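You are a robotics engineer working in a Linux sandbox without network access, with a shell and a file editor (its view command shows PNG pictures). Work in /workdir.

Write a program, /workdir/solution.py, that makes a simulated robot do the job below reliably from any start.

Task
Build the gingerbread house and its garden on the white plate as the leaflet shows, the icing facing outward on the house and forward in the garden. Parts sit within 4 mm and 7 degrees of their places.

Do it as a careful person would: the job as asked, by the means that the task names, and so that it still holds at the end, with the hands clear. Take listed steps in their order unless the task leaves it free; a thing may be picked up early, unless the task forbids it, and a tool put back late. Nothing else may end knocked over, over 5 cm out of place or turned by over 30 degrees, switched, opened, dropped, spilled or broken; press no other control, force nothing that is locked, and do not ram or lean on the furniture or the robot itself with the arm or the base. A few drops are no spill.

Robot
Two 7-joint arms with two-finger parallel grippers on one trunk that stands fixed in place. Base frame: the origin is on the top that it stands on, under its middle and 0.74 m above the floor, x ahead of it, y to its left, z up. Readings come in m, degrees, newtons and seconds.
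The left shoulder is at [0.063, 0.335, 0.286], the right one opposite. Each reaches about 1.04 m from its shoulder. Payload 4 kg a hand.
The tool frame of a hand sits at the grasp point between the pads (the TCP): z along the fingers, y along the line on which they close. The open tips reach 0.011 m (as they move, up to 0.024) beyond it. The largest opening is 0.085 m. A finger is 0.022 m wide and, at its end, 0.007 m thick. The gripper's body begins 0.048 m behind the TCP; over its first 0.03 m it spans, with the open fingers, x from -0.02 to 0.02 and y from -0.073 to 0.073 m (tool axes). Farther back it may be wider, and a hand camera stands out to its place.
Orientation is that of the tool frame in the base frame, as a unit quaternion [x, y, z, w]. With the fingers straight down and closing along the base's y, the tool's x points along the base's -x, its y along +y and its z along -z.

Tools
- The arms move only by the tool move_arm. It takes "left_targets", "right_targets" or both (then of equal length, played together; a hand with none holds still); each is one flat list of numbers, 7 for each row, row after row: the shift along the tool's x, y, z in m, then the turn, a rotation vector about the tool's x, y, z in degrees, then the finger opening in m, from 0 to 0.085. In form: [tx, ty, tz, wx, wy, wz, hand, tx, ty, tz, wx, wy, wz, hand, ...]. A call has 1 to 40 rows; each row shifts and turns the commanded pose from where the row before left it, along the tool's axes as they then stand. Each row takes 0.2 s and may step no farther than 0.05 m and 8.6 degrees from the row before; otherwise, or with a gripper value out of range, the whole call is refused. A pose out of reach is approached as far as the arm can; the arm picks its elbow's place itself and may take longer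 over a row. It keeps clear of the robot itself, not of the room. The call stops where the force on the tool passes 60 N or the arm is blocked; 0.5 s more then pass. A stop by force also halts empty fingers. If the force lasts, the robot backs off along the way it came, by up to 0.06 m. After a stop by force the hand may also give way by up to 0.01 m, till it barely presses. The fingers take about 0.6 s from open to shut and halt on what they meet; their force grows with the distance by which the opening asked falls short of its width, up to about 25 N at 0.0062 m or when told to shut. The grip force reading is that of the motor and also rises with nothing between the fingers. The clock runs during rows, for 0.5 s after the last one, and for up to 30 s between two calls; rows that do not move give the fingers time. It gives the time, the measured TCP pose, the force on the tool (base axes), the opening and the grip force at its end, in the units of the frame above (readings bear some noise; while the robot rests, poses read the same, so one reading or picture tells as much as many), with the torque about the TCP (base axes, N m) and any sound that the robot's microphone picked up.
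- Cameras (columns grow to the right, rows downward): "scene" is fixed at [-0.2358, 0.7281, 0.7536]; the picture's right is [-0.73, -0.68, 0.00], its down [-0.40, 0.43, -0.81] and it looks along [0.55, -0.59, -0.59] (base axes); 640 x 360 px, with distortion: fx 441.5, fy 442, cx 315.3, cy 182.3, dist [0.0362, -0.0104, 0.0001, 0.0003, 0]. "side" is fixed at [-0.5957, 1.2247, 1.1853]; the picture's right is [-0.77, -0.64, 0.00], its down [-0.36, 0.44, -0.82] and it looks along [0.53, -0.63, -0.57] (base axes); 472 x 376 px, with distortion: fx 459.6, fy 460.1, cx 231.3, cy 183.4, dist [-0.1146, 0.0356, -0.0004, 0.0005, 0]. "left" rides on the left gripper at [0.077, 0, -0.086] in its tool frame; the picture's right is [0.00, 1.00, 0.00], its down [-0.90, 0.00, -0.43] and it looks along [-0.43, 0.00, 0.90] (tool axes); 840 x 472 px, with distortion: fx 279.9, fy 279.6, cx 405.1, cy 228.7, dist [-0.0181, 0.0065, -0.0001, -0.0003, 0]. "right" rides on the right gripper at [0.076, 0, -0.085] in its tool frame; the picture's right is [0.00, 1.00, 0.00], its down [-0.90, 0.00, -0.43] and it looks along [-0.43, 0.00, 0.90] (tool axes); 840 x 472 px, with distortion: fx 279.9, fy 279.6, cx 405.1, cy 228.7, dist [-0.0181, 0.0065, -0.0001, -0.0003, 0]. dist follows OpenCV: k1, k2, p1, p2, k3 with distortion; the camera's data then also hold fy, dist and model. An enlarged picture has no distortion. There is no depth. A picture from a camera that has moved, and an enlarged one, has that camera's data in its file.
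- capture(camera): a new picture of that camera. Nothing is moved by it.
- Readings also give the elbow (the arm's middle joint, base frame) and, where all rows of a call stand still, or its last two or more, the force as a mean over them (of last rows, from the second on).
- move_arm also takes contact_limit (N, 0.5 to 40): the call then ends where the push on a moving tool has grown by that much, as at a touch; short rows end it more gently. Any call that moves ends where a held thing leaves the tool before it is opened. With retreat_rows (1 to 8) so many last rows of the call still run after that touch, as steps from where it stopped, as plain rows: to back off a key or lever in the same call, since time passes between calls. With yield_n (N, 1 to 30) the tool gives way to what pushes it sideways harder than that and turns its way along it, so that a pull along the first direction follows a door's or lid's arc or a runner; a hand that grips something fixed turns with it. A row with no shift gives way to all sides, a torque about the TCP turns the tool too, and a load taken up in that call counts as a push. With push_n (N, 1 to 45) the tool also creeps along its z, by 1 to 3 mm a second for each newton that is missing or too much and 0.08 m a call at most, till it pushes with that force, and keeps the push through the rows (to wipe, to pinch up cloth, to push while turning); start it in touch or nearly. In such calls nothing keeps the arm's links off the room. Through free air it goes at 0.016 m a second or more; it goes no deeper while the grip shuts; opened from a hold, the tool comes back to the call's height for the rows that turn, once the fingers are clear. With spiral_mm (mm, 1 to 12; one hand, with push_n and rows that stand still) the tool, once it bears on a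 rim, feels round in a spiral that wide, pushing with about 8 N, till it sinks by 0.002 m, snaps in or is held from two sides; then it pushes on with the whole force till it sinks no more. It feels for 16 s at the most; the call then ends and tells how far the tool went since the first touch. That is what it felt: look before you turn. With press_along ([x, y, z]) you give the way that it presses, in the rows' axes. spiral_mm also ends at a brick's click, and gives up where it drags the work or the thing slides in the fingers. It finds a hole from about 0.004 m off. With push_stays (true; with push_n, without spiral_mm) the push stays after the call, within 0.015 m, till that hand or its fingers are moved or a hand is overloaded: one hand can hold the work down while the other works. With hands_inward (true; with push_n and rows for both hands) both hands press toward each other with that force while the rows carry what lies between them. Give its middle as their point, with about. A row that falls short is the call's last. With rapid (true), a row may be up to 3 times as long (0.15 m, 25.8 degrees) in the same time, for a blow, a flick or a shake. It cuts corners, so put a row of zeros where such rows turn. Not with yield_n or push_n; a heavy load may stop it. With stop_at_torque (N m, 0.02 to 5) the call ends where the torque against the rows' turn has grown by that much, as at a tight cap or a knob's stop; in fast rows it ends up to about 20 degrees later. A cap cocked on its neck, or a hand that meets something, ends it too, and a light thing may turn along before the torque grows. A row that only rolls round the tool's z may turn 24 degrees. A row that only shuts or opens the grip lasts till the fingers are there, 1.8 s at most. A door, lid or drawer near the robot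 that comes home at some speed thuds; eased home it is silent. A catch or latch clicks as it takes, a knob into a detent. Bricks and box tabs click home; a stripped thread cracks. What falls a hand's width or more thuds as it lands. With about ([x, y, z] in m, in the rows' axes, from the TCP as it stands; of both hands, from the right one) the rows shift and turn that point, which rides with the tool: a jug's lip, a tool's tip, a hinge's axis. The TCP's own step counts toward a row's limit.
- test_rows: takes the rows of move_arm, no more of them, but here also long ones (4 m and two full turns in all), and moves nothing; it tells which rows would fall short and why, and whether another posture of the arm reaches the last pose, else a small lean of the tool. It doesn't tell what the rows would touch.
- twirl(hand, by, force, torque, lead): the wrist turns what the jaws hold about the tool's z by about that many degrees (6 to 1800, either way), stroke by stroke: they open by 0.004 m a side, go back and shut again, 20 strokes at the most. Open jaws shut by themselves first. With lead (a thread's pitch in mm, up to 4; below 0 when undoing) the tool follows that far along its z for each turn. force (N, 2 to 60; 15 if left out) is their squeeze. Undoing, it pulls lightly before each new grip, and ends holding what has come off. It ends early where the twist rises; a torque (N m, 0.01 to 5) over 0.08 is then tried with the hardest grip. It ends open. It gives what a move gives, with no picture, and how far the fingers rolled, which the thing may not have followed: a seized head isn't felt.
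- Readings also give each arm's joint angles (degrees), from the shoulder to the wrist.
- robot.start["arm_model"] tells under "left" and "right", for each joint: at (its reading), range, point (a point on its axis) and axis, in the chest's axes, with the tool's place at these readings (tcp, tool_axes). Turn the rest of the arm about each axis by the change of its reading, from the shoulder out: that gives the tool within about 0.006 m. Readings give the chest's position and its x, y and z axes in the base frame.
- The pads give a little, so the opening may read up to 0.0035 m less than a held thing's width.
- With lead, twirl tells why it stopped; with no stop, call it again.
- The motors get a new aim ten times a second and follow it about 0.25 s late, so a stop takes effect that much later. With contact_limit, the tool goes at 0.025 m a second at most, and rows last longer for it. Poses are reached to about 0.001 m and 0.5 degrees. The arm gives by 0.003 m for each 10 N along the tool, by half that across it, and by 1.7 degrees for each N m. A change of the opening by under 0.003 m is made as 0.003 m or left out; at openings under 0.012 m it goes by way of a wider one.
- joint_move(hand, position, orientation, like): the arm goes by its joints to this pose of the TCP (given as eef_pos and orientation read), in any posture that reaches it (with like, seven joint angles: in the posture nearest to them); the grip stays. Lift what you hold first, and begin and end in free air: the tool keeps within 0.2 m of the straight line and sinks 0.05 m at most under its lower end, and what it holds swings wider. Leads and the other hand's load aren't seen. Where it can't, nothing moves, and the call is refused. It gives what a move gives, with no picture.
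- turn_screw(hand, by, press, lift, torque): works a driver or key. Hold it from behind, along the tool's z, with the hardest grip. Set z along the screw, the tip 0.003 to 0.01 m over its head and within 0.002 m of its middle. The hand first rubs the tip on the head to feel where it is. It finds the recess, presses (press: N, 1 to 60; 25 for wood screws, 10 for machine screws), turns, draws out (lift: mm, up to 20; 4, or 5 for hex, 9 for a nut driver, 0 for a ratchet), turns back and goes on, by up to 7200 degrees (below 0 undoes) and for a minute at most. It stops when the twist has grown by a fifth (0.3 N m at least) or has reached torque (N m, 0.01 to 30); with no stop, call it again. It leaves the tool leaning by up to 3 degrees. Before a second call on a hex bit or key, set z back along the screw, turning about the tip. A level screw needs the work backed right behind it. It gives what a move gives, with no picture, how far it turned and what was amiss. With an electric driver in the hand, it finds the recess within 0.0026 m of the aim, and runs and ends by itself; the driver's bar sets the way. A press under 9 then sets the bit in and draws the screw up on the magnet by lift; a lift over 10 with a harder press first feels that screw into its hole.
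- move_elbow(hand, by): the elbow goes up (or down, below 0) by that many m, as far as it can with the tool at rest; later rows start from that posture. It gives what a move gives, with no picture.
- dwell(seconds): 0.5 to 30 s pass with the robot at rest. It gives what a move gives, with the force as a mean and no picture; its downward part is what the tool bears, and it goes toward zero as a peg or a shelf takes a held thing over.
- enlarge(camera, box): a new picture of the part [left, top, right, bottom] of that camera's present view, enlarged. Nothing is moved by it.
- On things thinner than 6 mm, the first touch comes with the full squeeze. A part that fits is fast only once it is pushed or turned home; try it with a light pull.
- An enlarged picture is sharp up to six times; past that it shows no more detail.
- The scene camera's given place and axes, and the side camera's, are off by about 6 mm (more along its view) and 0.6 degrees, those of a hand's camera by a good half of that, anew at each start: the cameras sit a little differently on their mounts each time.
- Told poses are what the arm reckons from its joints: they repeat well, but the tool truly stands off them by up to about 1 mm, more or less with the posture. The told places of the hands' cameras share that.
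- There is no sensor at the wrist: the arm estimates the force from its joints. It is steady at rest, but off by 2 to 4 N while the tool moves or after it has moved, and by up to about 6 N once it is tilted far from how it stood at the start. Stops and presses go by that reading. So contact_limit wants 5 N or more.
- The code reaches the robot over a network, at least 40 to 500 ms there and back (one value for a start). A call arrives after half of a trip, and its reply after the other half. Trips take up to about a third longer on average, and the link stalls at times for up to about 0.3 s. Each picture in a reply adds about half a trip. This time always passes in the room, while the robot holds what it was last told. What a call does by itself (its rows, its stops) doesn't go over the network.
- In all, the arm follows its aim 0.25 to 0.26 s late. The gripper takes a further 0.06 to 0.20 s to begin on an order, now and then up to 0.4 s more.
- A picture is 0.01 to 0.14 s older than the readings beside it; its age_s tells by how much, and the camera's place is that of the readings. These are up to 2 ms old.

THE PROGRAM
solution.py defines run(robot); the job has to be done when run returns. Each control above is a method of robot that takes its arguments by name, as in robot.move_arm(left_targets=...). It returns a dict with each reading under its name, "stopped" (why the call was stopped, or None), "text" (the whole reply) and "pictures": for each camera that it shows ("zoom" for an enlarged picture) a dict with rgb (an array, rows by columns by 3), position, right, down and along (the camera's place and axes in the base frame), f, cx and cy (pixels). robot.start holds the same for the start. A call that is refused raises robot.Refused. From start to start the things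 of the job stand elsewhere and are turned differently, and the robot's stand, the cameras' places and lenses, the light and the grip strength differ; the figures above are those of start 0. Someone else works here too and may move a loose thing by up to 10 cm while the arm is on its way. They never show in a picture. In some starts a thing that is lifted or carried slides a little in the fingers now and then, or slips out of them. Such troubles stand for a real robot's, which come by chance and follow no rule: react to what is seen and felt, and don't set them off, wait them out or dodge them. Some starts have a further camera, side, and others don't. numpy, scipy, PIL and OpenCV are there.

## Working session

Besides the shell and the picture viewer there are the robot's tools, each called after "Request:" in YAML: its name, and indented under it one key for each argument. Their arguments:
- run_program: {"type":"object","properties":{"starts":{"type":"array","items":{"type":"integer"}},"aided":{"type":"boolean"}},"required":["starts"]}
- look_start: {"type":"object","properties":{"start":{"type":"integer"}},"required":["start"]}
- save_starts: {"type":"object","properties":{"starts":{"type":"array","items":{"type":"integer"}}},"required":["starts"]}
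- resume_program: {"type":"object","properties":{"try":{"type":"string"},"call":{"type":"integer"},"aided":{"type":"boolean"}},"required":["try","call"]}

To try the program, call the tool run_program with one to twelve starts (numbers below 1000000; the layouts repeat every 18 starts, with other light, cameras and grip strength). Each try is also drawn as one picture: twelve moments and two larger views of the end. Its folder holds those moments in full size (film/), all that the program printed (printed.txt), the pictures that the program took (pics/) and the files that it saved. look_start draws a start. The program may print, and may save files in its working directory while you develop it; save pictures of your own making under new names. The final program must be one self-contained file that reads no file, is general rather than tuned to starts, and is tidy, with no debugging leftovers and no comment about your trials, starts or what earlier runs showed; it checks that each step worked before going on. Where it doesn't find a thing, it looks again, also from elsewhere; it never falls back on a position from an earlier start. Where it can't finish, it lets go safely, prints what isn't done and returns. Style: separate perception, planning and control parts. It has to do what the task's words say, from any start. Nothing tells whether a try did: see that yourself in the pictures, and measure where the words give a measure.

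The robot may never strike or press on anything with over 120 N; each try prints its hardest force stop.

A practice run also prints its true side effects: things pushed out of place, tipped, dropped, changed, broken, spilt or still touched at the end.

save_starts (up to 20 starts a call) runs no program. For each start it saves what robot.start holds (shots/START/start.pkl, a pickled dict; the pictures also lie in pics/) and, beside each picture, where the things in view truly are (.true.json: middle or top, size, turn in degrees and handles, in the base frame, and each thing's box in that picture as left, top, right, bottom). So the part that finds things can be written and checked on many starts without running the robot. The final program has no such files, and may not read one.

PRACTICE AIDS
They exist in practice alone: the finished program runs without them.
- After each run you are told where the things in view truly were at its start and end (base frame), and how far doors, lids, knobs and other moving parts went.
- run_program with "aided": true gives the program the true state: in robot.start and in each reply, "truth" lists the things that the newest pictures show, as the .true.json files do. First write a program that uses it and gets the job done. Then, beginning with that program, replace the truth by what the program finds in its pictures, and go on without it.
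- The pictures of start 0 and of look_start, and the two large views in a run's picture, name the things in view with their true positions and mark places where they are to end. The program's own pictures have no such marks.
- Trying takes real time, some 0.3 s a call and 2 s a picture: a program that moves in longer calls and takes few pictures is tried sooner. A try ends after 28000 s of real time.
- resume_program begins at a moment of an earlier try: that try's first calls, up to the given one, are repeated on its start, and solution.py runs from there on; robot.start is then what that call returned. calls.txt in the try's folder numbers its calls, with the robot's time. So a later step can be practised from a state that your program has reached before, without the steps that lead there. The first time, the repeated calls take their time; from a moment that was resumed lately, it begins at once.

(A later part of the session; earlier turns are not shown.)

```bash
cd /workdir; cat src/s6_job.py
```

```text
# ==================================================================================================
# The job
# ==================================================================================================

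PLATE_SPOTS = np.array([(0.28, -0.02, 0.0), (0.3, 0.2, 0.0), (0.3, -0.25, 0.0), (0.45, 0.0, 0.0)])
TRAY_SPOTS = np.array([(0.3, -0.34, 0.03), (0.3, 0.31, 0.03)])
SEARCH_SPOTS = np.vstack([PLATE_SPOTS, [(0.3, -0.52, 0.0), (0.3, 0.52, 0.0)], TRAY_SPOTS])
ANY_ROLL = (0, 90, 180, 270)


class Crew:
    """The two arms and what they know: moves them about without collisions, and looks for things."""

    def __init__(self, robot):
        self.arms = [Arm(robot, side) for side in ("right", "left")]
        self.world = World(self.arms)

    def nearest_arm(self, point):
        return min(self.arms, key=lambda arm: (bool(arm.held), length(arm.kinematics.shoulder - point)))

    # ---- Getting about ----

    def try_to_go(self, arm, posture):
        if np.degrees(np.abs(posture - arm.joints).max()) < 1.5:
            return True
        for refused in range(4):
            routes = plan_routes(arm.kinematics, arm.joints, posture, arm.in_tool(), self.world.obstacles(arm))
            route = next(itertools.islice(routes, refused, None), None)
            if route is None or arm.follow(route):
                return route is not None
        return False

    def go_above(self, arm, tool):
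        """Brings a hand to free air above a pose, with the other arm out of the way."""
        self.park(self.world.other(arm))
        postures, margins = arm.kinematics.solve(aloft(tool, arm.in_tool())[None])
        if margins[0] < 0 or not self.try_to_go(arm, postures[0]):
            raise Trouble(f"the {arm.side} arm has no free way")

    def try_to_park(self, arm):
        return self.try_to_go(arm, np.r_[REST[:6], arm.joints[6]])

    def park(self, arm):
        if not self.try_to_park(arm):
            raise Trouble(f"the {arm.side} arm has no free way to its rest")

    def retreat(self):
        """Brings both arms from wherever they are to their rests."""
        for arm in self.arms:
            arm.withdraw()
        for arm in [arm for arm in self.arms if not self.try_to_park(arm)]:
            self.park(arm)

    def take_stand(self, arm, target, eyes, rolls, squints=(0,), other_postures=None):
        """Brings an arm's camera to the best of the eyes that it can reach."""
        if arm.opening < WIDE_OPEN and not arm.held:
            arm.set_opening(WIDE_OPEN)
        obstacles = self.world.obstacles(arm, other_postures=other_postures)
        postures = itertools.islice(plan_views(arm, target, eyes, rolls, squints, obstacles), 12)
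        return any(self.try_to_go(arm, posture) for posture in postures)

    def views_of(self, arm, target, stands, distance, radius):
        """Views of a target from about each stand: an azimuth, an elevation and the camera's possible rolls."""
        other, views = self.world.other(arm), []
        self.park(other)
        for azimuth, elevation, rolls in stands:
            if self.take_stand(arm, target, eyes_near(target, azimuth, elevation, distance), rolls):
                views.append(arm.look(target, radius, join_balls([other.balls(), MAST])))
                keep('view', views[-1])  #DBG
        return views

    def views_around(self, arm, target, distance, radius, elevation=58, azimuths=(140, 90, 0)):
        side = np.sign(arm.kinematics.shoulder[1])
        stands = [(-azimuth * side, elevation, ANY_ROLL) for azimuth in azimuths]
        return self.views_of(arm, target, stands, distance, radius)

    # ---- The plate ----

    def search_plate(self):
        """The plate's pose and the arm that has seen it."""
        known = [plate[:3, 3] for plate in self.world.plates.values()][:1]
        arms = [arm for arm in self.arms if not arm.held] or self.arms
        for spot, arm in itertools.product([*known, *PLATE_SPOTS], arms[::-1]):
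            for view in self.views_of(arm, spot, [(180, 80, ANY_ROLL)], 0.45, 0.24):
                found = find_plate(view, spot, self.world.built)
                log('plate', found.pose[:3, 3] / MM, yaw_of(found.pose), found.quality)  #DBG
                if found.quality > 0.6:
                    return levelled(found.pose, [shift(z=PLATE_TOP)]), arm
        raise Trouble("the plate was not found")

    def locate_plate(self):
        """Finds the plate and, the first time, how each hand's camera really sits."""
        plate, arm = self.search_plate()
        plates = self.world.plates
        if plates:
            moved = plate @ inverse(plates[arm])
            plates.update({arm: moved @ plates[arm] for arm in self.arms})
        else:
            plates.update({arm: self.calibrate_on(plate, arm) for arm in self.arms[::-1]})

    def calibrate_on(self, guess, arm):
        """Measures the plate and a camera's mount from four stands, and from others if these don't agree."""
        side = np.sign(arm.kinematics.shoulder[1])
        for swing, elevation in ((0, 62), (-20, 68), (20, 56)):
            stands = [((azimuth + swing) * side, elevation, [roll * side])
                      for azimuth, roll in ((130, 0), (90, 90), (20, 180), (60, 270))]
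            views = self.views_of(arm, guess[:3, 3], stands, 0.33, 0.14)
            if len(views) > 2:
                error, plate, quality = calibrate(views, guess)
                log('cal', arm.side, len(views), plate[:3, 3] / MM, yaw_of(plate), quality, step6(error))  #DBG
                if quality > 0.86:
                    arm.correction = arm.correction @ error
                    return plate
        raise Trouble("the plate could not be measured")

    # ---- The parts ----

    def survey(self, spot, distance=0.42, radius=0.21):
        """Looks at a spot from three sides: forgets loose parts that are in doubt and finds those that lack."""
        world, arm = self.world, self.nearest_arm(spot)
        views = self.views_around(arm, spot, distance, radius)
        if len(views) < 2:
            return views
        self.confirm_loose(arm, views, 4 * MM, 0.35)
        reconcile(views, world.loose + find_parts(views, spot, world.lacking(), world.parts(arm), 0.4))
        self.confirm_loose(arm, views, 2 * MM, 0.7)
        found = find_parts(views, spot, world.lacking(), world.parts(arm))
        world.loose += found
        for part in found:
            self.make_out(part, views)
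            world.loose.remove(part)
            world.adopt(arm, part)
            if part.centre[0] < 0.5:
                world.far_edge = max(world.far_edge, part.balls[:, 0].max())
        report_parts(found)  #DBG
        return views

    def confirm_loose(self, arm, views, reach, least_quality):
        """Fits anew the loose parts that should be in sight, and forgets those that are not seen well enough."""
        for part in list(self.world.loose):
            found = refit(part, views, self.world.parts(arm, part), reach)
            if sum(edges.expected > 20 for edges in found.traces) > 1:
                log('   again', part.shape.name, 'q %.2f' % found.quality, step6(inverse(part.pose) @ found.pose))  #DBG
                part.pose = found.pose
                if found.quality < least_quality or not part.sure:
                    self.world.loose.remove(part)

    def make_out(self, part, views):
        """Finds out which way a biscuit faces, looking at both its faces if the views don't tell."""
        arm = self.nearest_arm(part.centre)
        others = self.world.parts(arm, part)
        known = identify(part, views, others)
        if known is None:
            facing = np.degrees(np.arctan2(part.pose[1, 1], part.pose[0, 1]))
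            stands = [(facing + about, 48, ANY_ROLL) for about in (0, 180)]
            log('closer look at', part.shape.name)  #DBG
            known = identify(part, self.views_of(arm, part.centre, stands, 0.33, 0.08), others)
        part.sure = known is not None
        if known:
            part.shape, part.pose = known.shape, known.pose

    def take_stock(self):
        """Surveys both trays, and then the rest of the table for as long as a part is lacking."""
        for spot in TRAY_SPOTS:
            self.survey(spot)
        for spot in SEARCH_SPOTS:
            if self.world.lacking():
                self.survey(spot)

    def parts_for(self, place):
        parts = [part for part in self.world.loose if part.shape is place.shape and part.sure]
        if not parts:
            raise Trouble(f"no {place.shape.name} was found")
        return parts

    def inspect(self, places):
        """Looks at built parts from several sides; gives what is seen of those that are not in their places."""
        world = self.world
        arm = self.nearest_arm(world.plates[self.arms[0]][:3, 3])
        plate, amiss = world.plates[arm], {}
        views = self.views_around(arm, plate[:3, 3] + 40 * MM * UP, 0.36, 0.17, 52, (180, 100, 0, -80))
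        for view in views:
            seen = register(view.among(world.parts(arm)), plate, plate[:3, 3])
            if seen is None:
                raise Trouble("the plate is not where it was")
            view.pose = plate @ inverse(seen) @ view.pose
        for place in places:
            others = parts_on(plate, {other: pose for other, pose in world.built.items() if other is not place})
            found = refit_built(place, world.built[place], plate, views, others)
            log('   inspect', place.shape.name, 'q %.2f n %d' % (found.quality, found.in_sight), step6(inverse(plate @ place.pose) @ found.pose))  #DBG
            if found.quality > 0.4 and place.holds(inverse(plate) @ found.pose):
                world.built[place] = inverse(plate) @ found.pose
            elif found.in_sight > 40:
                amiss[place] = Part(place.shape, found.pose, found.quality > GOOD_FIT, plate[:3, :3] @ place.way_out)
        for view in views: keep('inspect', view, [(p.shape, p.pose) for p in world.parts(arm)])  #DBG
        return amiss


class Pick:
    """Takes a part from where it stands."""

    def __init__(self, crew, transfer):
        self.crew, self.world = crew, crew.world
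        self.arm, self.part, self.grasp = transfer.arm, transfer.part, transfer.grasp
        self.views = []

    def tool(self, back=0.0):
        return self.part.pose @ self.grasp.tool @ shift(z=-back)

    def look(self, reach, edge_on=False):
        """Fits the part anew. Edge-on and from close by, a biscuit shows well only where it is across the fingers."""
        part, others = self.part, self.world.parts(self.arm, self.part)
        self.views.append(self.arm.look(part.centre, 0.08))
        if edge_on:
            found = refit(part, self.views[-1:], others, reach, leeway(0, 8, 0, 0, 0, 0), part.pose)
        elif part.shape is ROOF:
            found = refit_roof(part.pose, self.views, others, reach)
        else:
            found = refit(part, self.views, others, reach)
        latest = Fit(found.pose, found.traces[-1:])
        keep('pick', self.views[-1], [(part.shape, found.pose)], found.traces[-1])  #DBG
        log('  pick look q %.2f n %d' % (latest.quality, latest.in_sight), step6(inverse(part.pose) @ found.pose))  #DBG
        if latest.in_sight > 15 and latest.quality < 0.45:
            raise Trouble(f"the {part.shape.name} is not where it was")
        part.pose = found.pose

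    def approach(self):
        """Comes down by stages, looking at each. The fingertips come close to a roof's face, so it gets one more."""
        arm, grip = self.arm, self.grasp.grip
        arm.set_opening(grip.width + OPEN_BY)
        self.crew.go_above(arm, self.tool(BACK_OFF))
        self.look(6 * MM)
        for back in [BACK_OFF, 20 * MM] if self.part.shape is ROOF else [BACK_OFF]:
            if not arm.advance(self.tool(back), 15 * MM):
                raise Trouble("the hand met something on its way down")
            self.look(3 * MM, edge_on=grip is FACE_GRIP)
        if not (arm.advance(self.tool(0.75 * back)) and arm.feel_toward(self.tool())):
            if self.part.lies:
                self.world.clutter = join_balls([self.world.clutter, arm.hand(-15 * MM)])
            raise Trouble(f"the fingers met something beside the {self.part.shape.name}")
        log('  at grasp', step6(inverse(self.tool()) @ arm.pose))  #DBG

    def lift(self):
        arm, part, grasp = self.arm, self.part, self.grasp
        if not arm.grip(grasp.grip):
            raise Trouble(f"the fingers did not get hold of the {part.shape.name}")
        held = inverse(arm.pose) @ part.pose
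        off_middle = transform(held @ grasp.tool, grasp.spot)[1]
        arm.held, arm.way_back = Part(part.shape, shifted(held, [0, -off_middle, 0])), []
        self.world.loose.remove(part)
        self.world.clutter = NO_BALLS
        if part.shape is ROOF and abs(part.pose[2, 3] - SKIN - TRAY_FLOOR) < 2.5 * MM:
            self.world.vacant.append(part.centre)
        arm.move(shifted(arm.aim, 16 * MM * part.way_out), 4 * MM)
        arm.withdraw()
        log('  lifted gap %.1f force %.1f' % (arm.gap / MM, arm.squeeze))  #DBG
        if arm.squeeze < WEAK_GRIP / 4:
            arm.note_loss()

    def perform(self):
        self.approach()
        self.lift()


class Placing:
    """Brings a held part into its place on the plate, watched from the side by the other arm."""
    HIGH, ENTERED = 16 * MM, 3.6 * MM
    OFFSETS = np.array([(0, 0), (0, 0), (0, 0), (0, 0.4), (0, -0.4), (0.5, 0), (-0.5, 0), (0, 0.8), (0, -0.8)]) * MM

    def __init__(self, crew, transfer):
        self.crew, self.world, self.transfer = crew, crew.world, transfer
        self.arm, self.watcher = transfer.arm, crew.world.other(transfer.arm)
        self.place, self.name = transfer.place, transfer.place.shape.name
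        self.plates, self.watched = dict(self.world.plates), False
        self.lined_up = self.place.depth + self.place.clear
        self.offset, self.drift = np.zeros(3), 0.0

    # ---- Poses, by their height over the part's seat ----

    @property
    def plate(self):
        return self.plates[self.arm]

    @property
    def way_out(self):
        return self.plate[:3, :3] @ self.place.way_out

    def part_at(self, height, aside=False):
        away = height * self.place.way_out + aside * np.array(self.place.aside) + self.offset
        return self.plate @ shifted(self.transfer.goal, away)

    def tool_at(self, height, aside=False):
        return self.part_at(height, aside) @ inverse(self.arm.held.pose)

    def waiting_tool(self):
        return self.tool_at(self.place.depth + self.HIGH, aside=True)

    # ---- Measuring ----

    def post_watcher(self, other_eye=None):
        """Brings the watcher to where it sees the part across the holding hand's line of sight, or another."""
        arm, high = self.arm, self.waiting_tool()
        low, seated = self.tool_at(self.lined_up), self.tool_at(0)
        sweep = [arm.pose, shifted(high, (arm.pose - high)[:3, 3] / 2), high, seated, seated @ shift(z=-BACK_OFF)]
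< truncated 6 characters >  standing = join_balls([part.balls[::3] for part in parts_on(self.plate, self.world.built)])
        blockers = join_balls([standing, MAST, move_balls(low, hand_balls(arm.opening))])
        part = Part(self.place.shape, low @ arm.held.pose)
        backdrop = standing if part.shape in (ROOF, *UPRIGHT_BISCUITS) else NO_BALLS
        other_eye = transform(low, arm.camera[:3, 3]) if other_eye is None else other_eye
        foot, eyes = eyes_beside(part, other_eye, blockers, backdrop)
        eyes = [(eye, cost + 2 * sum(angle_between(eye - foot, old - foot) < 20 for old in self.transfer.eyes_tried))
                for eye, cost in eyes]
        postures = arm.kinematics.solve(np.array(sweep))[0]
        posted = self.crew.take_stand(self.watcher, foot + 50 * MM * UP, eyes, ANY_ROLL, (-25, 0, 25), postures)
        self.transfer.eyes_tried.append(self.watcher.eye)
        self.plates[self.watcher] = self.world.plates[self.watcher]
        log('  watcher', posted, self.transfer.eyes_tried[-1] - foot)  #DBG
        return posted

    def views(self, part, across):
        """Both cameras' views of a part, each set right by where it shows the plate.

        If an eye is given to look across, the watcher moves on and adds a view from a second stand.
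        """
        target, views = part.centre, []
        radius = max(np.ptp(part.balls[:, :3], axis=0).max() / 2 + 12 * MM, 55 * MM)
        for arm in [self.arm] + [self.watcher] * self.watched * (1 if across is None else 2):
            if len(views) == 2:
                self.post_watcher(across)
            load = arm.carried.balls if arm is self.watcher and arm.held else NO_BALLS
            view = arm.look(target, radius, join_balls([self.world.other(arm).hand(), load]))
            plate = register(view.among(self.world.parts(arm) + [part]), self.plates[arm], target)
            view.plate_trace = _D['plate_trace']  #DBG
            if plate is None:
                keep('lost', view)  #DBG
                raise Trouble("the plate is not where it was")
            self.plates[arm] = plate
            view.pose = self.plate @ inverse(plate) @ view.pose
            views.append(view)
        return views

    def find(self, part, reach, blockers=NO_BALLS, flat=False, search=False, across=None):
        """Fits the part that is, or has just been, between the fingers.

        A part that hangs flat between the pads is square to them. A search allows for a slide.
        """
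        views = [view.among(parts_on(self.plate, self.world.built), blockers) for view in self.views(part, across)]
        frame, askew = self.arm.pose @ shift(*self.transfer.grasp.spot), 0.22 if flat else 2
        local = inverse(frame) @ part.pose

        def fit_from(slide):
            guess = frame @ slide @ (squared(local) if flat else local)
            return fit(part.shape, guess, views, leeway(4, 2, 4, askew, 5, askew), reach, frame)

        found = fit_from(np.eye(4))
        if search and found.quality < 0.6:
            slides = [shift(z=z * MM) @ turn("y", angle) for z in (0, 8) for angle in (-30, -15, 0, 15, 30)]
            slid = best_of(map(fit_from, slides[:2] + slides[3:]))
            found = slid if slid.quality > found.quality + 0.15 else found
        for view, edges in zip(views, found.traces):  #DBG
            keep('put', view, [(part.shape, found.pose)], edges)  #DBG
        log('   part q %.2f' % found.quality, [(e.matches(), e.expected) for e in found.traces], step6(inverse(part.pose) @ found.pose), 'from seat', step6(inverse(self.part_at(0)) @ found.pose))  #DBG
        return found

    def measure(self, reach, search=False, second_opinion=False):
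        """Finds anew how the part sits in the fingers; gives by how much that has changed."""
        part = self.arm.carried
        blind = sight_share(part, self.arm.eye) < 0.4
        across = self.watcher.eye if blind else self.arm.eye if second_opinion else None
        found = self.find(part, reach, flat=self.transfer.grasp.grip is FACE_GRIP, search=search, across=across)
        if found.quality < 0.35:
            if self.arm.squeeze < WEAK_GRIP / 2:
                self.arm.note_loss()
            raise Trouble(f"the {self.name} is not seen in the fingers")
        self.arm.held.pose = inverse(self.arm.pose) @ found.pose
        return length((Part(part.shape, found.pose).balls - part.balls)[:, :3]).max()

    # ---- Moving ----

    def hover(self):
        for _ in range(3):
            self.crew.go_above(self.arm, self.waiting_tool())
            self.watched = self.post_watcher()
            if self.measure(8 * MM, search=True) < 12 * MM:
                return
        raise Trouble(f"the {self.name} does not keep still in the fingers")

    def lower(self):
        arm, waiting = self.arm, self.waiting_tool()
        if not (arm.advance(shifted(waiting, 70 * MM * UP), 15 * MM) and arm.feel_toward(waiting)):
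            raise Trouble(f"the {self.name} met something on its way down")
        if self.measure(4 * MM, search=True) > 3 * MM:
            arm.move(self.waiting_tool(), 5 * MM)
        arm.advance(self.tool_at(self.lined_up + 2 * MM, aside=True), 5 * MM)

    def descend(self, heights, give):
        """Lowers the part by steps, until the arm's lag and the push that it feels come to so much give."""
        arm, force = self.arm, self.arm.force
        for height in dict.fromkeys(np.maximum(heights, self.place.drop)):
            tool = self.tool_at(height)
            arm.move(tool, 2 * MM)
            lag, push = dot((arm.pose - tool)[:3, 3], self.way_out), dot(arm.force - force, self.way_out)
            log('    h %.1f lag %.1f push %.1f' % (height / MM, lag / MM, push), step6(inverse(self.part_at(height)) @ arm.carried.pose), 'F', arm.force, 'g %.1f/%.1f' % (arm.gap / MM, arm.squeeze))  #DBG
            if arm.stopped or lag > give / 3 and lag + GIVE_PER_NEWTON * push > give:
                return

    def line_up(self, second_opinion):
        """Hangs the part just above its place and measures it there."""
        for _ in range(3):
            self.arm.move(self.tool_at(self.lined_up), 4 * MM)
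            if self.measure(3 * MM, second_opinion=second_opinion) < 2.5 * MM:
                return

    def enter(self, offset):
        """Tries to bring the part past the rim of its place; true if it is seen to be in, else it is lifted again."""
        arm, depth, along = self.arm, self.place.depth, self.transfer.goal[:3, 0]
        above = arm.aim
        self.offset = (offset[0] + self.drift) * along + offset[1] * np.cross(self.place.way_out, along)
        self.descend([depth + MM], 2.2 * MM)
        self.descend([depth - 1.6 * MM, depth - self.ENTERED], 1.3 * MM)
        wanted = Part(self.place.shape, self.part_at(depth - self.ENTERED))
        found = self.find(arm.carried, 4 * MM, holder_balls(Part(wanted.shape, self.part_at(0))))
        seen = Part(wanted.shape, found.pose)
        too_high = dot(seen.foot_ends - wanted.foot_ends, self.way_out).max()
        astray = length((seen.balls - wanted.balls)[:, :3]).max()
        log('  enter rise %.1f far %.1f' % (too_high / MM, astray / MM))  #DBG
        if found.quality > 0.35 and too_high < 1.9 * MM and astray < 3.6 * MM:
            return True
        if found.quality > 0.7 and wanted.shape in UPRIGHT_BISCUITS:
            self.allow_for_catch(found.pose)
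        arm.move(above, 4 * MM)
        return False

    def allow_for_catch(self, pose):
        """A biscuit that has swung in the fingers is caught at the end of its slot where it is higher."""
        self.arm.held.pose = inverse(self.arm.pose) @ pose
        slope = dot(pose[:3, 0], self.way_out)
        if abs(slope) > np.radians(1.8):
            self.drift -= 0.35 * MM * np.sign(slope)

    def insert(self):
        self.arm.way_back.append(self.tool_at(self.lined_up + 2 * MM))
        for tries, offset in enumerate(self.OFFSETS):
            self.line_up(second_opinion=tries in (2, 5))
            if self.enter(offset):
                return self.descend([self.place.depth - 7 * MM, 0.0], 2.2 * MM)
        raise Trouble(f"the {self.name} does not go into its place")

    def let_go(self):
        """Releases the part and backs off; true if the part is then seen in its place."""
        arm, part = self.arm, self.arm.carried
        self.offset = np.zeros(3)
        self.world.built[self.place] = inverse(self.plate) @ part.pose
        arm.way_back = [arm.aim @ shift(z=-BACK_OFF)]
        arm.release()
        arm.move(arm.way_back.pop(), 6 * MM)
        seated = self.world.built.pop(self.place)
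        try:
            found = self.find(Part(part.shape, self.part_at(0)), 4 * MM, holder_balls(part))
            seated = inverse(self.plate) @ found.pose
        finally:
            self.world.built[self.place] = seated
        self.crew.try_to_park(self.watcher)
        arm.withdraw()
        return found.quality > 0.45 and self.place.holds(seated)

    def perform(self):
        self.hover()
        self.lower()
        self.insert()
        return self.let_go()


class Job:
    """Works through the leaflet. After a setback it backs off, looks at everything anew and carries on.

    A part that has been picked up early, to make room, stays in the hand until its turn comes.
    """

    def __init__(self, robot):
        self.crew = Crew(robot)
        self.world, self.transfer, self.early = self.crew.world, None, None
        self.amiss = []

    def carry_on(self):
        self.crew.retreat()
        self.crew.locate_plate()
        if self.transfer and self.transfer.arm.held:
            self.deliver()
        self.transfer = None
        self.crew.take_stock()
        for _ in range(2 * len(ALL_PLACES)):
            if self.world.open_places():
                self.fetch(self.world.open_places())
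                self.deliver()
                save_state(self)  #DBG
            elif self.review(ALL_PLACES, fixed=BEARING_PLACES):
                return

    def fetch(self, places):
        if self.early and self.early.place in places:
            self.transfer, self.early = self.early, None
            log('== %s by %s cost %.1f' % (self.transfer.part.shape.name, self.transfer.arm.side, self.transfer.cost))  #DBG
        else:
            self.transfer = self.plan(places)
            log('== %s by %s cost %.1f' % (self.transfer.part.shape.name, self.transfer.arm.side, self.transfer.cost))  #DBG
            Pick(self.crew, self.transfer).perform()

    def plan(self, places):
        """The next transfer. A lying lollipop may have rolled, may be hemmed in or may have to be laid elsewhere."""
        crew, world, place = self.crew, self.world, places[0]
        if place.shape not in LOLLIPOPS or not crew.parts_for(place)[0].lies:
            alike = [other for other in places if other.shape is place.shape]
            transfer = plan_next(world, crew.parts_for(place), alike)
        else:
            views = crew.survey(crew.parts_for(place)[0].centre, 0.3, 0.11)
            part = crew.parts_for(place)[0]
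            felt = world.clutter
            world.clutter = join_balls([felt, find_clutter(views, part, world.parts(crew.arms[0], part))])
            keep('clutter', views[-1], [(part.shape, part.pose)], dots=world.clutter[:, :3])  #DBG
            transfer = plan_from_lying(world, part, place)
            if transfer is None:
                world.clutter = NO_BALLS
                transfer = plan_from_lying(world, part, place) or plan_making_room(world, part, place)
            if _D.get('room') and not self.early: transfer = plan_making_room(world, part, place) or transfer  #DBG
        if transfer is None:
            raise Trouble(f"no way was found to bring the {place.shape.name} to its place")
        return transfer

    def deliver(self):
        """Brings the held part to its place. After several setbacks, one that can lie is put back for a new grip."""
        transfer = self.transfer
        setbacks = self.world.failed.count(transfer)
        if setbacks == 2:
            transfer.arm.held.pose = inverse(transfer.grasp.tool)
        if setbacks > 3 and transfer.part.shape not in UPRIGHT_BISCUITS:
            self.lay_down(transfer.arm, transfer.part.pose)
        elif transfer.place not in ALL_PLACES:
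            self.lay_down(transfer.arm, transfer.goal)
        elif transfer.place not in self.world.open_places():
            self.early = transfer
        elif not Placing(self.crew, transfer).perform():
            self.review([transfer.place])
        self.transfer = None

    def lay_down(self, arm, pose):
        tool = pose @ inverse(arm.held.pose)
        self.crew.go_above(arm, tool)
        arm.advance(shifted(tool, 30 * MM * UP), 15 * MM)
        arm.feel_toward(tool)
        self.world.loose.append(arm.carried)
        arm.way_back = [arm.aim @ shift(z=-BACK_OFF)]
        arm.release()
        arm.withdraw()

    def review(self, places, fixed=()):
        """Inspects places and reopens those that are amiss, unless they are fixed; true if none is reopened."""
        amiss = self.crew.inspect(places)
        self.amiss = [place for place in amiss if place in fixed]
        reopened = [place for place in amiss if place not in fixed]
        for place in reopened:
            log('REOPEN', place.shape.name)  #DBG
            del self.world.built[place]
            self.world.loose += [amiss[place]] * amiss[place].sure
        return not reopened

    def note_setback(self):
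        if self.transfer:
            self.world.failed.append(self.transfer)
        if self.early and not self.early.arm.held:
            self.early = None

    def wind_up(self):
        """Puts back what is still held and takes the hands away."""
        self.crew.retreat()
        for transfer in (self.transfer, self.early):
            if transfer and transfer.arm.held:
                self.lay_down(transfer.arm, transfer.part.pose)
                self.crew.retreat()

    def undone(self):
        return [place.shape.name for place in ALL_PLACES if place not in self.world.built or place in self.amiss]


def run(robot):
    begin(robot)  #DBG
    job = Job(robot)
    restore(job)  #DBG
    setbacks = Counter()
    while max(setbacks.values(), default=0) < 7 and setbacks.total() < 25:
        try:
            job.carry_on()
            break
        except (Trouble, robot.Refused) as trouble:
            print("Setback:", trouble)
            log('TROUBLE', trouble)  #DBG
            setbacks[len(job.world.built)] += 1
            job.note_setback()
            if give_up(setbacks): break  #DBG
    for _ in range(3):
        try:
            job.wind_up()
            break
        except (Trouble, robot.Refused) as trouble:
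            print("Setback while winding up:", trouble)
    print("Not done: " + ", ".join(job.undone()) if job.undone() else "The house and its garden are built.")
    log('END', job.undone())  #DBG
```

```bash
cd /workdir; cat src/s3_perception.py
```

```text
# ==================================================================================================
# Perception
# ==================================================================================================

GOOD_FIT = 0.5
TONE_STEPS = {"top to side": (3.0, -3.0, 1.2), "side to base": (-2.5, 2.5, 0.0)}


def leeway(x, y, z, roll, pitch, yaw):
    """How far a pose may be off, from millimetres and degrees."""
    return np.r_[np.array([x, y, z]) * MM, np.radians([roll, pitch, yaw])] + 1e-7


AT_REST = leeway(8, 8, 0.1, 0.01, 0.01, 8)


class View:
    """An undistorted picture with its camera's pose and the known bodies that block its sight."""

    def __init__(self, picture, correction=np.eye(4), blockers=NO_BALLS):
        u, _, v = np.linalg.svd(np.column_stack([picture["right"], picture["down"], picture["along"]]))
        self.told = make_pose(u @ v, picture["position"])
        self.pose = self.told @ correction
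        self.f, self.middle = picture["f"], np.array([picture["cx"], picture["cy"]])
        self.rgb = np.asarray(picture["rgb"], np.float32)
        self.blockers, self.biscuits = blockers, NO_BALLS
        self.maps = colour_maps(self.rgb)

    def among(self, parts, blockers=NO_BALLS):
        """This view with other things in it that may hide what is looked for, or be mistaken for it."""
        view = copy.copy(self)
        bodies = join_balls([blockers] + [part.balls for part in parts]) + [0, 0, 0, MM]
        view.blockers = join_balls([self.blockers, bodies])
        view.biscuits = join_balls([part.balls for part in parts if part.shape in (ROOF, *UPRIGHT_BISCUITS)])
        return view

    @property
    def eye(self):
        return self.pose[:3, 3]

    def project(self, points):
        local = transform(inverse(self.pose), points)
        return self.f * local[..., :2] / np.maximum(local[..., 2:], 1e-3) + self.middle

    def pixel_size(self, points):
        return np.maximum(dot(points - self.eye, self.pose[:3, 2]), 0.01) / self.f

    def sample(self, image, points):
        """The image's values at a table of points; not a number outside the picture."""
        pixels = self.project(points).astype(np.float32)
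        return cv2.remap(image, pixels, None, cv2.INTER_LINEAR, borderValue=(np.nan,) * 4)

    def shows(self, points):
        pixels = self.project(points)
        inside = np.all((pixels > 4) & (pixels < np.array(self.rgb.shape[1::-1]) - 5), axis=1)
        return inside & ~hidden(points, self.eye, self.blockers)


def colour_maps(rgb):
    """How much each pixel looks like each of the kit's colours, whatever the brightness."""
    smooth = cv2.GaussianBlur(rgb, (0, 0), 0.8)
    red, green, blue = np.moveaxis(np.log(np.maximum(smooth - 0.6 * np.percentile(smooth, 0.3), 0) + 6), 2, 0)
    a, b = red - green, green - blue
    maps = {
        "brown": ramp(a, 0.25, 0.4) * ramp(b, 0.1, 0.22) * ramp(b - a, 0.35, 0.2) * ramp(a - b, 0.7, 0.5),
        "red": ramp(a - b, 0.4, 0.7) * ramp(b, -0.35, -0.2),
        "yellow": ramp(b - a, 0.35, 0.6) * ramp(a, -0.15, 0.0),
        "green": ramp(-a, 0.3, 0.5) * ramp(b, 0.2, 0.4),
        "white": smooth.min(2),
        "tone": np.log(cv2.GaussianBlur(rgb, (0, 0), 1.5) + 10),
    }
    maps["biscuit"] = np.maximum(maps["brown"], maps["green"])
    pale = ramp(np.hypot(a, b), 0.3, 0.15)
    surroundings = cv2.medianBlur(maps["white"].astype(np.uint8), 41) + 1.0
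    maps["pale"] = (pale * ramp(maps["white"] / surroundings, 1.1, 1.3)).astype(np.float32)
    maps["striped"] = np.maximum(maps["red"], maps["pale"])
    maps["striped"] = cv2.morphologyEx(maps["striped"], cv2.MORPH_CLOSE, np.ones((3, 3)))
    filled = np.max([maps[name] for name in ("biscuit", "red", "yellow")], axis=0)
    maps["solid"] = cv2.morphologyEx(filled, cv2.MORPH_CLOSE, np.ones((5, 5)))
    return maps


# ---- Fitting a shape to the edges in pictures ----

@dataclass
class Edges:
    """Silhouette points of a shape in one view, and how far out along their normals the edges lie."""
    points: np.ndarray
    normals: np.ndarray
    offsets: np.ndarray
    pixel: np.ndarray
    expected: int

    def matches(self):
        return int(np.sum(np.abs(self.offsets) < 0.35 * MM + self.pixel))


def step_strength(view, colour, ladder):
    """For each rung of each ladder of points, how clearly the colour ends there."""
    def either_side(values):
        return (values[:, :-6] + values[:, 1:-5]) / 2, (values[:, 5:-1] + values[:, 6:]) / 2

    if colour == "stick":
        inner, outer = either_side(view.sample(view.maps["tone"], ladder))
        change = np.abs(inner - outer).max(2)
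        return 0.35 * np.sqrt(change / 0.06) * ramp(np.ptp(inner, axis=2), 0.35, 0.25)
    if colour in TONE_STEPS:
        inner, outer = either_side(view.sample(view.maps["tone"], ladder))
        return (inner - outer) @ TONE_STEPS[colour]
    inner, outer = either_side(view.sample(view.maps[colour], ladder))
    if colour == "white":
        return 1.6 * (inner - outer) / (np.fmax.reduce(inner, axis=1, keepdims=True) + 1)
    return inner - outer


def find_edges(view, colour, points, normals, reach):
    """Offsets along the normals at which the colour ends; not a number where it doesn't."""
    def ladder(steps):
        return points[:, None] + (steps * pixel[:, None])[..., None] * normals[:, None]

    pixel = view.pixel_size(points)
    rungs = int(np.clip(np.ceil(reach / np.median(pixel)), 2, 80))
    steps = np.arange(-rungs - 4, rungs + 5)
    strength = np.nan_to_num(step_strength(view, colour, ladder(steps)))
    best = np.argmax(strength - 0.3 * np.abs(steps[3:-3]) / rungs * strength.max(1, keepdims=True), axis=1)
    found = strength[np.arange(len(points)), best] > 0.35
    offsets = steps[3:-3][best].astype(float)
    for _ in range(2):
        rgb = view.sample(view.rgb, ladder(offsets[:, None] + np.arange(-4, 5)))
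        inner, outer = rgb[:, :2].mean(1, keepdims=True), rgb[:, -2:].mean(1, keepdims=True)
        share = dot(rgb[:, 2:-2] - outer, inner - outer) / (dot(inner - outer, inner - outer) + 1)
        offsets += np.nan_to_num(np.clip(share, 0, 1).sum(1) - 2.5)
    return np.where(found, offsets * pixel, np.nan)


def trace(view, shape, pose, reach):
    points, normals, offsets = [np.zeros((0, 3))], [np.zeros((0, 3))], [np.zeros(0)]
    for colour, local_points, local_normals in shape.contours(transform(inverse(pose), view.eye)):
        where, outward = transform(pose, local_points), local_normals @ pose[:3, :3].T
        seen = view.shows(where)
        if colour == "biscuit":
            seen &= ~hidden(where + MM * outward, view.eye, view.biscuits, behind=0.3)
        if seen.any():
            points.append(where[seen])
            normals.append(outward[seen])
            offsets.append(find_edges(view, colour, where[seen], outward[seen], reach))
    points, normals, offsets = map(np.concatenate, (points, normals, offsets))
    found = np.isfinite(offsets)
    return Edges(points[found], normals[found], offsets[found], view.pixel_size(points[found]), len(points))


def levers(edges, frame):
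    """How the edges move along their normals for a small step expressed in a frame."""
    axes = frame[:3, :3]
    return np.hstack([edges.normals @ axes, np.cross(edges.points - frame[:3, 3], edges.normals) @ axes])


def robust_step(traces, jacobians, so_far, spread, reach):
    """The step that best explains the offsets, given a prior; each view's edges may swell a little."""
    pixel = np.concatenate([edges.pixel for edges in traces])
    offsets = np.concatenate([edges.offsets for edges in traces]) / pixel
    swell = np.repeat(np.eye(len(traces)), [len(edges.pixel) for edges in traces], axis=0)
    design = np.hstack([np.vstack(jacobians) / pixel[:, None], swell])
    stiffness = np.r_[spread, np.full(len(traces), 0.2)] ** -2.0
    pull = -stiffness * np.r_[so_far, np.zeros(len(traces))]
    step = np.zeros(design.shape[1])
    for tolerance in (0.8, 0.5, 0.3, 0.2):
        scale = np.maximum(tolerance * reach / pixel, 0.6)
        weighted = design.T / (1 + ((offsets - design @ step) / scale) ** 2) ** 2
        step = np.linalg.solve(weighted @ design + np.diag(stiffness), weighted @ offsets + pull)
    return step[:len(spread)]


def narrowing(reach):
    return np.r_[reach, np.geomspace(reach, 0.8 * MM, 2 + int(np.log2(reach / (0.8 * MM)) * 1.3))]


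@dataclass
class Fit:
    pose: np.ndarray
    traces: list

    @property
    def in_sight(self):
        return sum(edges.expected for edges in self.traces)

    @property
    def quality(self):
        """The share of the silhouette in sight that lies on an edge."""
        return sum(edges.matches() for edges in self.traces) / max(self.in_sight, 20)


def fit(shape, guess, views, spread, reach, frame=None):
    """Fits a shape's pose to the views. The spread is about the frame: by default level, at its centre."""
    frame = shift(*transform(guess, shape.centre)) if frame is None else frame
    local, step = inverse(frame) @ guess, np.zeros(6)
    for window in narrowing(reach):
        traces = [trace(view, shape, frame @ nudge(step) @ local, window) for view in views]
        jacobians = [levers(edges, frame @ shift(*step[:3])) for edges in traces]
        step += robust_step(traces, jacobians, step, spread, window)
    return Fit(frame @ nudge(step) @ local, traces)


def best_of(fits):
    return max(fits, key=lambda found: found.quality)


def adjust(views, parts, part_spread, stand_spread, mount_spread=leeway(0, 0, 0, 0, 0, 0), hints=()):
    """Moves one camera's views and the parts until they agree; gives the error of its mount and the quality.

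    Hints are the poses at which the views are tried first.
    """
    spread = np.r_[mount_spread, np.tile(stand_spread, len(views)), np.tile(part_spread, len(parts))]
    steps, unknowns = np.zeros((len(spread) // 6, 6)), np.eye(len(spread) // 6)
    stands, guesses = [view.pose for view in views], [(shift(*part.centre), part.pose) for part in parts]
    for i, (view, hint) in enumerate(zip(views, hints), 1):
        steps[i], view.pose = step_of(inverse(view.pose) @ hint), hint
    for window in np.r_[narrowing(8 * MM), 0.8 * MM]:
        traces, jacobians = [], []
        for (i, view), (j, part) in itertools.product(enumerate(views, 1), enumerate(parts, 1 + len(views))):
            among = view.among([other for other in parts if other is not part], holder_balls(part))
            traces.append(trace(among, part.shape, part.pose, window))
            jacobians.append(np.kron(unknowns[j], levers(traces[-1], shift(*part.centre)))
                             - np.kron(unknowns[0] + unknowns[i], levers(traces[-1], view.pose)))
        steps += robust_step(traces, jacobians, steps.ravel(), spread, window).reshape(-1, 6)
        for view, stand, step in zip(views, stands, steps[1:]):
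            view.pose = stand @ nudge(steps[0] + step)
        for part, (frame, guess), step in zip(parts, guesses, steps[1 + len(views):]):
            part.pose = frame @ nudge(step) @ inverse(frame) @ guess
    return nudge(steps[0]), Fit(None, traces).quality


def calibrate(views, pose):
    """From a hand camera's views of the plate: the error of its mount, the plate's pose and the quality.

    As the views may disagree by more than a slot's width, the plate is first sought in each by itself.
    """
    plate, stand_spread = Part(PLATE, pose), leeway(0.3, 0.3, 0.3, 0.05, 0.05, 0.05)
    hints = [pose @ inverse(find_plate(view, pose[:3, 3], {}).pose) @ view.pose for view in views]
    error, quality = adjust(views, [plate], leeway(20, 20, 0.6, 0.05, 0.05, 10), stand_spread,
                            leeway(4, 4, 5, 0.4, 0.4, 0.4), hints)
    return error, plate.pose, quality


# ---- Searching for things ----

def find_plate(view, around, built):
    """The plate's pose from its pattern of dark slots, within 0.4 m of a point and with what is built on it."""
    pitch = 2.5 * MM
    xs, ys = (middle + np.arange(-160, 161) * pitch for middle in around[:2])
    above = view.sample(view.maps["white"], grid(xs, ys, [PLATE_TOP]).reshape(len(xs), len(ys), 3))
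    above = cv2.GaussianBlur(np.log(np.nan_to_num(above, nan=np.nanmedian(above)) + 20), (0, 0), 0.8)
    inner, outer = (PLATE.rim[::2] + side * 3.5 * MM * PLATE.rim_normals[::2] for side in (-1, 1))
    peaks = []
    for yaw in range(0, 360, 3):
        kernel = np.zeros((141, 141), np.float32)
        for points, weight in ((inner, 1), (outer, -1)):
            cells = np.round(transform(turn("z", yaw), points) / pitch).astype(int) + 70
            np.add.at(kernel, (cells[:, 0], cells[:, 1]), weight)
        score = cv2.filter2D(above, -1, kernel, borderType=cv2.BORDER_REPLICATE)
        i, j = np.unravel_index(np.argmax(score), score.shape)
        peaks.append((score[i, j], shift(xs[i], ys[j], PLATE_TOP) @ turn("z", yaw)))
    guesses = [pose for _, pose in sorted(peaks, key=lambda peak: -peak[0])[:6]]
    return best_of(fit(PLATE, guess, [view.among(parts_on(guess, built))], leeway(20, 20, 6, 0.5, 0.5, 5), 6 * MM)
                   for guess in guesses)


def register(view, plate, near):
    """The plate's pose as one view shows it, most exactly near a point; None if it is not there any more."""
    found = fit(PLATE, plate, [view], leeway(1.5, 1.5, 1, 0.15, 0.15, 0.4), 3 * MM, shift(*near[:2], PLATE_TOP))
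    log('   plate q %.2f n %d' % (found.quality, found.in_sight), step6(inverse(plate) @ found.pose))  #DBG
    _D['plate_trace'] = found.traces[0]  #DBG
    if found.quality > (0.8 if found.in_sight < 30 else 0.5):
        return found.pose
    return plate if found.in_sight < 60 else None


def parts_on(plate, built):
    return [Part(place.shape, plate @ pose) for place, pose in built.items()]


def levelled(pose, rests):
    """The pose with the height and the lean of the resting pose that is most like it."""
    rest = min(rests, key=lambda rest: length(rest[2] - pose[2]) + 20 * abs(rest[2, 3] - pose[2, 3]))
    turned = pose[:3, :3] @ rest[:3, :3].T
    yaw = np.degrees(np.arctan2(turned[1, 0] - turned[0, 1], turned[0, 0] + turned[1, 1]))
    return make_pose(turn("z", yaw)[:3, :3] @ rest[:3, :3], np.r_[pose[:2, 3], rest[2, 3]])


class Hull:
    """Level slices of the space over the table, marked where all views show a colour."""
    PITCH, RISE, CELLS = 2 * MM, 3 * MM, 171
    SEEN_AS = {"biscuit": "solid", "stick": "pale"}

    def __init__(self, views, around):
        self.views, self.slices = views, {}
        self.xs, self.ys = (middle + np.arange(-self.CELLS, self.CELLS + 1) * self.PITCH for middle in around[:2])

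    def slice(self, colour, height):
        key = self.SEEN_AS.get(colour, colour), round(height / self.RISE)
        if key not in self.slices:
            points = grid(self.xs, self.ys, [key[1] * self.RISE]).reshape(len(self.xs), len(self.ys), 3)
            seen = np.array([view.sample(view.maps[key[0]], points) for view in self.views])
            least = np.sort(seen, axis=0)[:2]
            self.slices[key] = np.nan_to_num(0.75 * least[0] + 0.25 * least[1])
        return self.slices[key]

    def candidates(self, shape, rest, count):
        """The poses, each a resting pose turned and shifted over the table, that suit the slices best."""
        probes = probes_of(shape, rest)
        anchor = probes[0][1]
        marked = self.slice(probes[0][0], anchor[2]) > 0.6
        cells = np.argwhere(marked[46:-46, 46:-46]) + 46
        yaws = np.arange(0, 360 if shape in LOLLIPOPS or shape.foot and rest[2, 2] < 0.5 else 180, 5)
        turns = np.array([turn("z", yaw)[:2, :2] for yaw in yaws])
        score = np.zeros((len(cells), len(yaws)), np.float32)
        for colour, point, weight in probes:
            offset = np.round(turns @ (point - anchor)[:2] / self.PITCH).astype(int)
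            score += weight * self.slice(colour, point[2])[cells[:, :1] + offset[:, 0], cells[:, 1:] + offset[:, 1]]
        poses = []
        while len(poses) < count and score.size and score.max() > 0.35:
            i, j = np.unravel_index(np.argmax(score), score.shape)
            where = shift(self.xs[cells[i, 0]], self.ys[cells[i, 1]])
            poses.append(where @ turn("z", yaws[j]) @ shift(-anchor[0], -anchor[1]) @ rest)
            score[np.linalg.norm(cells - cells[i], axis=1) * self.PITCH < 22 * MM] = 0
        return poses


def probes_of(shape, rest):
    """Weighted points that should, or should not, show a colour; the first is the most central."""
    probes = []
    floor = TRAY_FLOOR + HOLDER_HEIGHT if len(holder_balls(Part(shape, rest))) else -1.0
    around = np.array([direction(azimuth, 0) for azimuth in range(0, 360, 45)])
    for solid in shape.solids:
        balls = move_balls(rest, solid.balls())
        balls = balls[balls[:, 2] > floor]
        inner = balls[np.argsort(np.linalg.norm(balls[:, :3] - balls[:, :3].mean(0), axis=1)), :3]
        outer = (inner[:, None] + (balls[0, 3] + 6 * MM) * around).reshape(-1, 3)
        outer = outer[cKDTree(inner).query(outer)[0] > balls[0, 3] + 5 * MM]
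        for points, weight in ((inner, 1.0), (outer, -0.7)):
            points = points[np.linspace(0, len(points) - 1, min(len(points), 50)).astype(int)]
            probes += [(solid.colour, point, weight / len(points) / len(shape.solids)) for point in points]
    return probes


def resting_poses(shape):
    """The ways in which a part stands on its tray, or lies there, on the table or on the plate."""
    floors = [shift(z=height) for height in (TRAY_FLOOR, 0.0, PLATE_TOP)]
    if shape is ROOF:
        return [floor @ shift(z=SKIN) @ turn("x", -90) for floor in floors]
    if shape is CANDY:
        return [shift(z=height + CANDY_RADIUS) for height in (CANDY_RESTS, TRAY_FLOOR, 0.0)]
    if shape in LOLLIPOPS:
        return [floor @ shift(z=2.7 * MM) @ turn("y", 81.5) for floor in floors] + floors[:1]
    return floors[:1]


def holder_balls(part):
    """The holder or the slot that an upright part stands in."""
    if part.lies or part.shape in (ROOF, CANDY, PLATE):
        return NO_BALLS
    end, side = part.shape.foot + 1.5 * MM, 4.5 * MM
    points = grid(span(-end, end, 4 * MM), [-side, side], [3 * MM, HOLDER_HEIGHT - 3 * MM])
    return move_balls(part.pose, as_balls(points, 3 * MM))


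def refit(part, views, others, reach=6 * MM, spread=AT_REST, frame=None):
    """Fits a part that is at rest near its known pose."""
    views = [view.among(others, holder_balls(part)) for view in views]
    return fit(part.shape, part.pose, views, spread, reach, frame)


def refit_roof(pose, views, others, reach):
    """Fits a roof, also on the floors above its own: fingers that come down too far would break it."""
    raised = [levelled(pose, [rest]) for rest in resting_poses(ROOF) if rest[2, 3] > pose[2, 3] + 2 * MM]
    return best_of(refit(Part(ROOF, guess), views, others, reach) for guess in [pose, *raised])


def refit_built(place, pose, plate, views, others):
    """Fits a part that was last seen at a pose on the plate. That it has not moved gets the benefit of the doubt."""
    unmoved = refit(Part(place.shape, plate @ pose), views, others, 1.5 * MM, leeway(0.5, 0.5, 0.3, 0.5, 0.5, 0.5))
    if unmoved.quality > 0.8:
        return unmoved
    moved = best_of(refit(Part(place.shape, plate @ guess), views, others, 4 * MM, leeway(3, 3, 3, 3, 3, 3))
                    for guess in (pose, place.pose))
    return moved if moved.quality > unmoved.quality + 0.15 else unmoved


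def face_colours(part, views, others, side):
    """The shares of a biscuit's face that are decorated, red and yellow; None if no view shows it well."""
    points = transform(part.pose, part.shape.solids[0].face(3.5 * MM, 1.5 * MM) + [0, side * SKIN, 0])
    samples = []
    for view in views:
        seen = view.among(others, holder_balls(part) + [0, 0, 0, MM]).shows(points)
        if seen.mean() > 0.45 and angle_between(view.eye - part.centre, side * part.pose[:3, 1]) < 72:
            white, red, yellow, green = (view.sample(view.maps[name], points[None, seen])
                                         for name in ("white", "red", "yellow", "green"))
            iced = (white > 1.35 * np.percentile(white, 30) + 12) | (np.max([red, yellow, green], axis=0) > 0.6)
            samples.append([iced.mean(), np.mean(red > 0.6), np.mean(yellow > 0.6)])
    return np.mean(samples, axis=0) if samples else None


def identify(part, views, others):
    """Turns a biscuit's frame so that its icing is toward -y and tells the gables apart, if the views allow."""
    if part.shape not in UPRIGHT_BISCUITS:
        return part
    front, back = (face_colours(part, views, others, side) for side in (-1, 1))
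    iced = [0.05 if face is None else face[0] for face in (front, back)]
    if abs(iced[0] - iced[1]) < 0.035:
        return None
    pose, face = (part.pose, front) if iced[0] > iced[1] else (part.pose @ turn("z", 180), back)
    if part.shape not in (WINDOW_GABLE, DOOR_GABLE):
        return Part(part.shape, pose)
    if face is None or abs(face[1] - face[2]) < 0.015:
        return None
    return Part(DOOR_GABLE if face[1] > face[2] else WINDOW_GABLE, pose)


def has_stripes(part, views):
    """Whether a candy stick shows both red and white in every view that it is in."""
    axis = part.balls[None, :, :3]
    shares = [[np.mean(view.sample(view.maps[name], axis) > 0.4) for name in ("red", "pale")]
              for view in views if view.shows(axis[0]).all()]
    return bool(shares) and np.min(np.median(shares, axis=0)) > 0.12


def find_parts(views, around, wanted, known, least_quality=GOOD_FIT):
    """The parts of the wanted shapes that the views show, apart from those already known."""
    hull, proposals, parts = Hull(views, around), [], []
    for shape in dict.fromkeys(WINDOW_GABLE if shape is DOOR_GABLE else shape for shape in wanted):
        for rest in resting_poses(shape):
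            proposals += [(shape, refit(Part(shape, pose), views, [], spread=leeway(8, 8, 1.2, 0.7, 0.7, 8)))
                          for pose in hull.candidates(shape, rest, 6)]
    for shape, alone in sorted(proposals, key=lambda proposal: -proposal[1].quality):
        part, others = Part(shape, levelled(alone.pose, resting_poses(shape))), [*known, *parts]
        if alone.quality > 0.3 and not any(overlap(part, other) for other in others):
            found = refit(part, views, others, 3 * MM)
            part.pose = found.pose
            part.quality = found.quality  #DBG
            if found.quality > least_quality and found.in_sight > alone.in_sight / 2:
                parts += [part] * bool(shape is not CANDY or has_stripes(part, views))
    return parts


def reconcile(views, parts):
    """Sets views right by the parts in them: an arm's reckoning is off a little differently at each stand."""
    if parts:
        adjust(views, [copy.copy(part) for part in parts], AT_REST, leeway(1.5, 1.5, 1.5, 0.25, 0.25, 0.25))


def overlap(part, other):
    return np.mean(cKDTree(other.balls[:, :3]).query(part.balls[:, :3])[0] < 5 * MM) > 0.15


def find_clutter(views, part, others):
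    """Holders and rests near a part that lies on a tray: all that every view shows in a colour unlike the floor's."""
    x, y, _ = part.centre
    points = grid(span(x - 0.07, x + 0.07, 2 * MM), span(y - 0.07, y + 0.07, 2 * MM), [TRAY_FLOOR + 10 * MM])
    own, unlike = part.balls + [0, 0, 0, 2 * MM], [np.full(len(points), np.nan)]
    for view in views:
        tones = view.sample(view.maps["tone"], points[None])[0]
        tones[~view.among(others).shows(points) | hidden(points, view.eye, own, behind=0.03)] = np.nan
        tints = tones - tones.mean(1, keepdims=True)
        unlike.append(np.ptp(tints - np.nanmedian(tints, axis=0), axis=1))
    marked = (np.fmin.reduce(unlike) > 0.13) & (np.isfinite(unlike).sum(0) > 1)
    return as_balls(points[marked] + 2 * MM * UP, 2.5 * MM)
```

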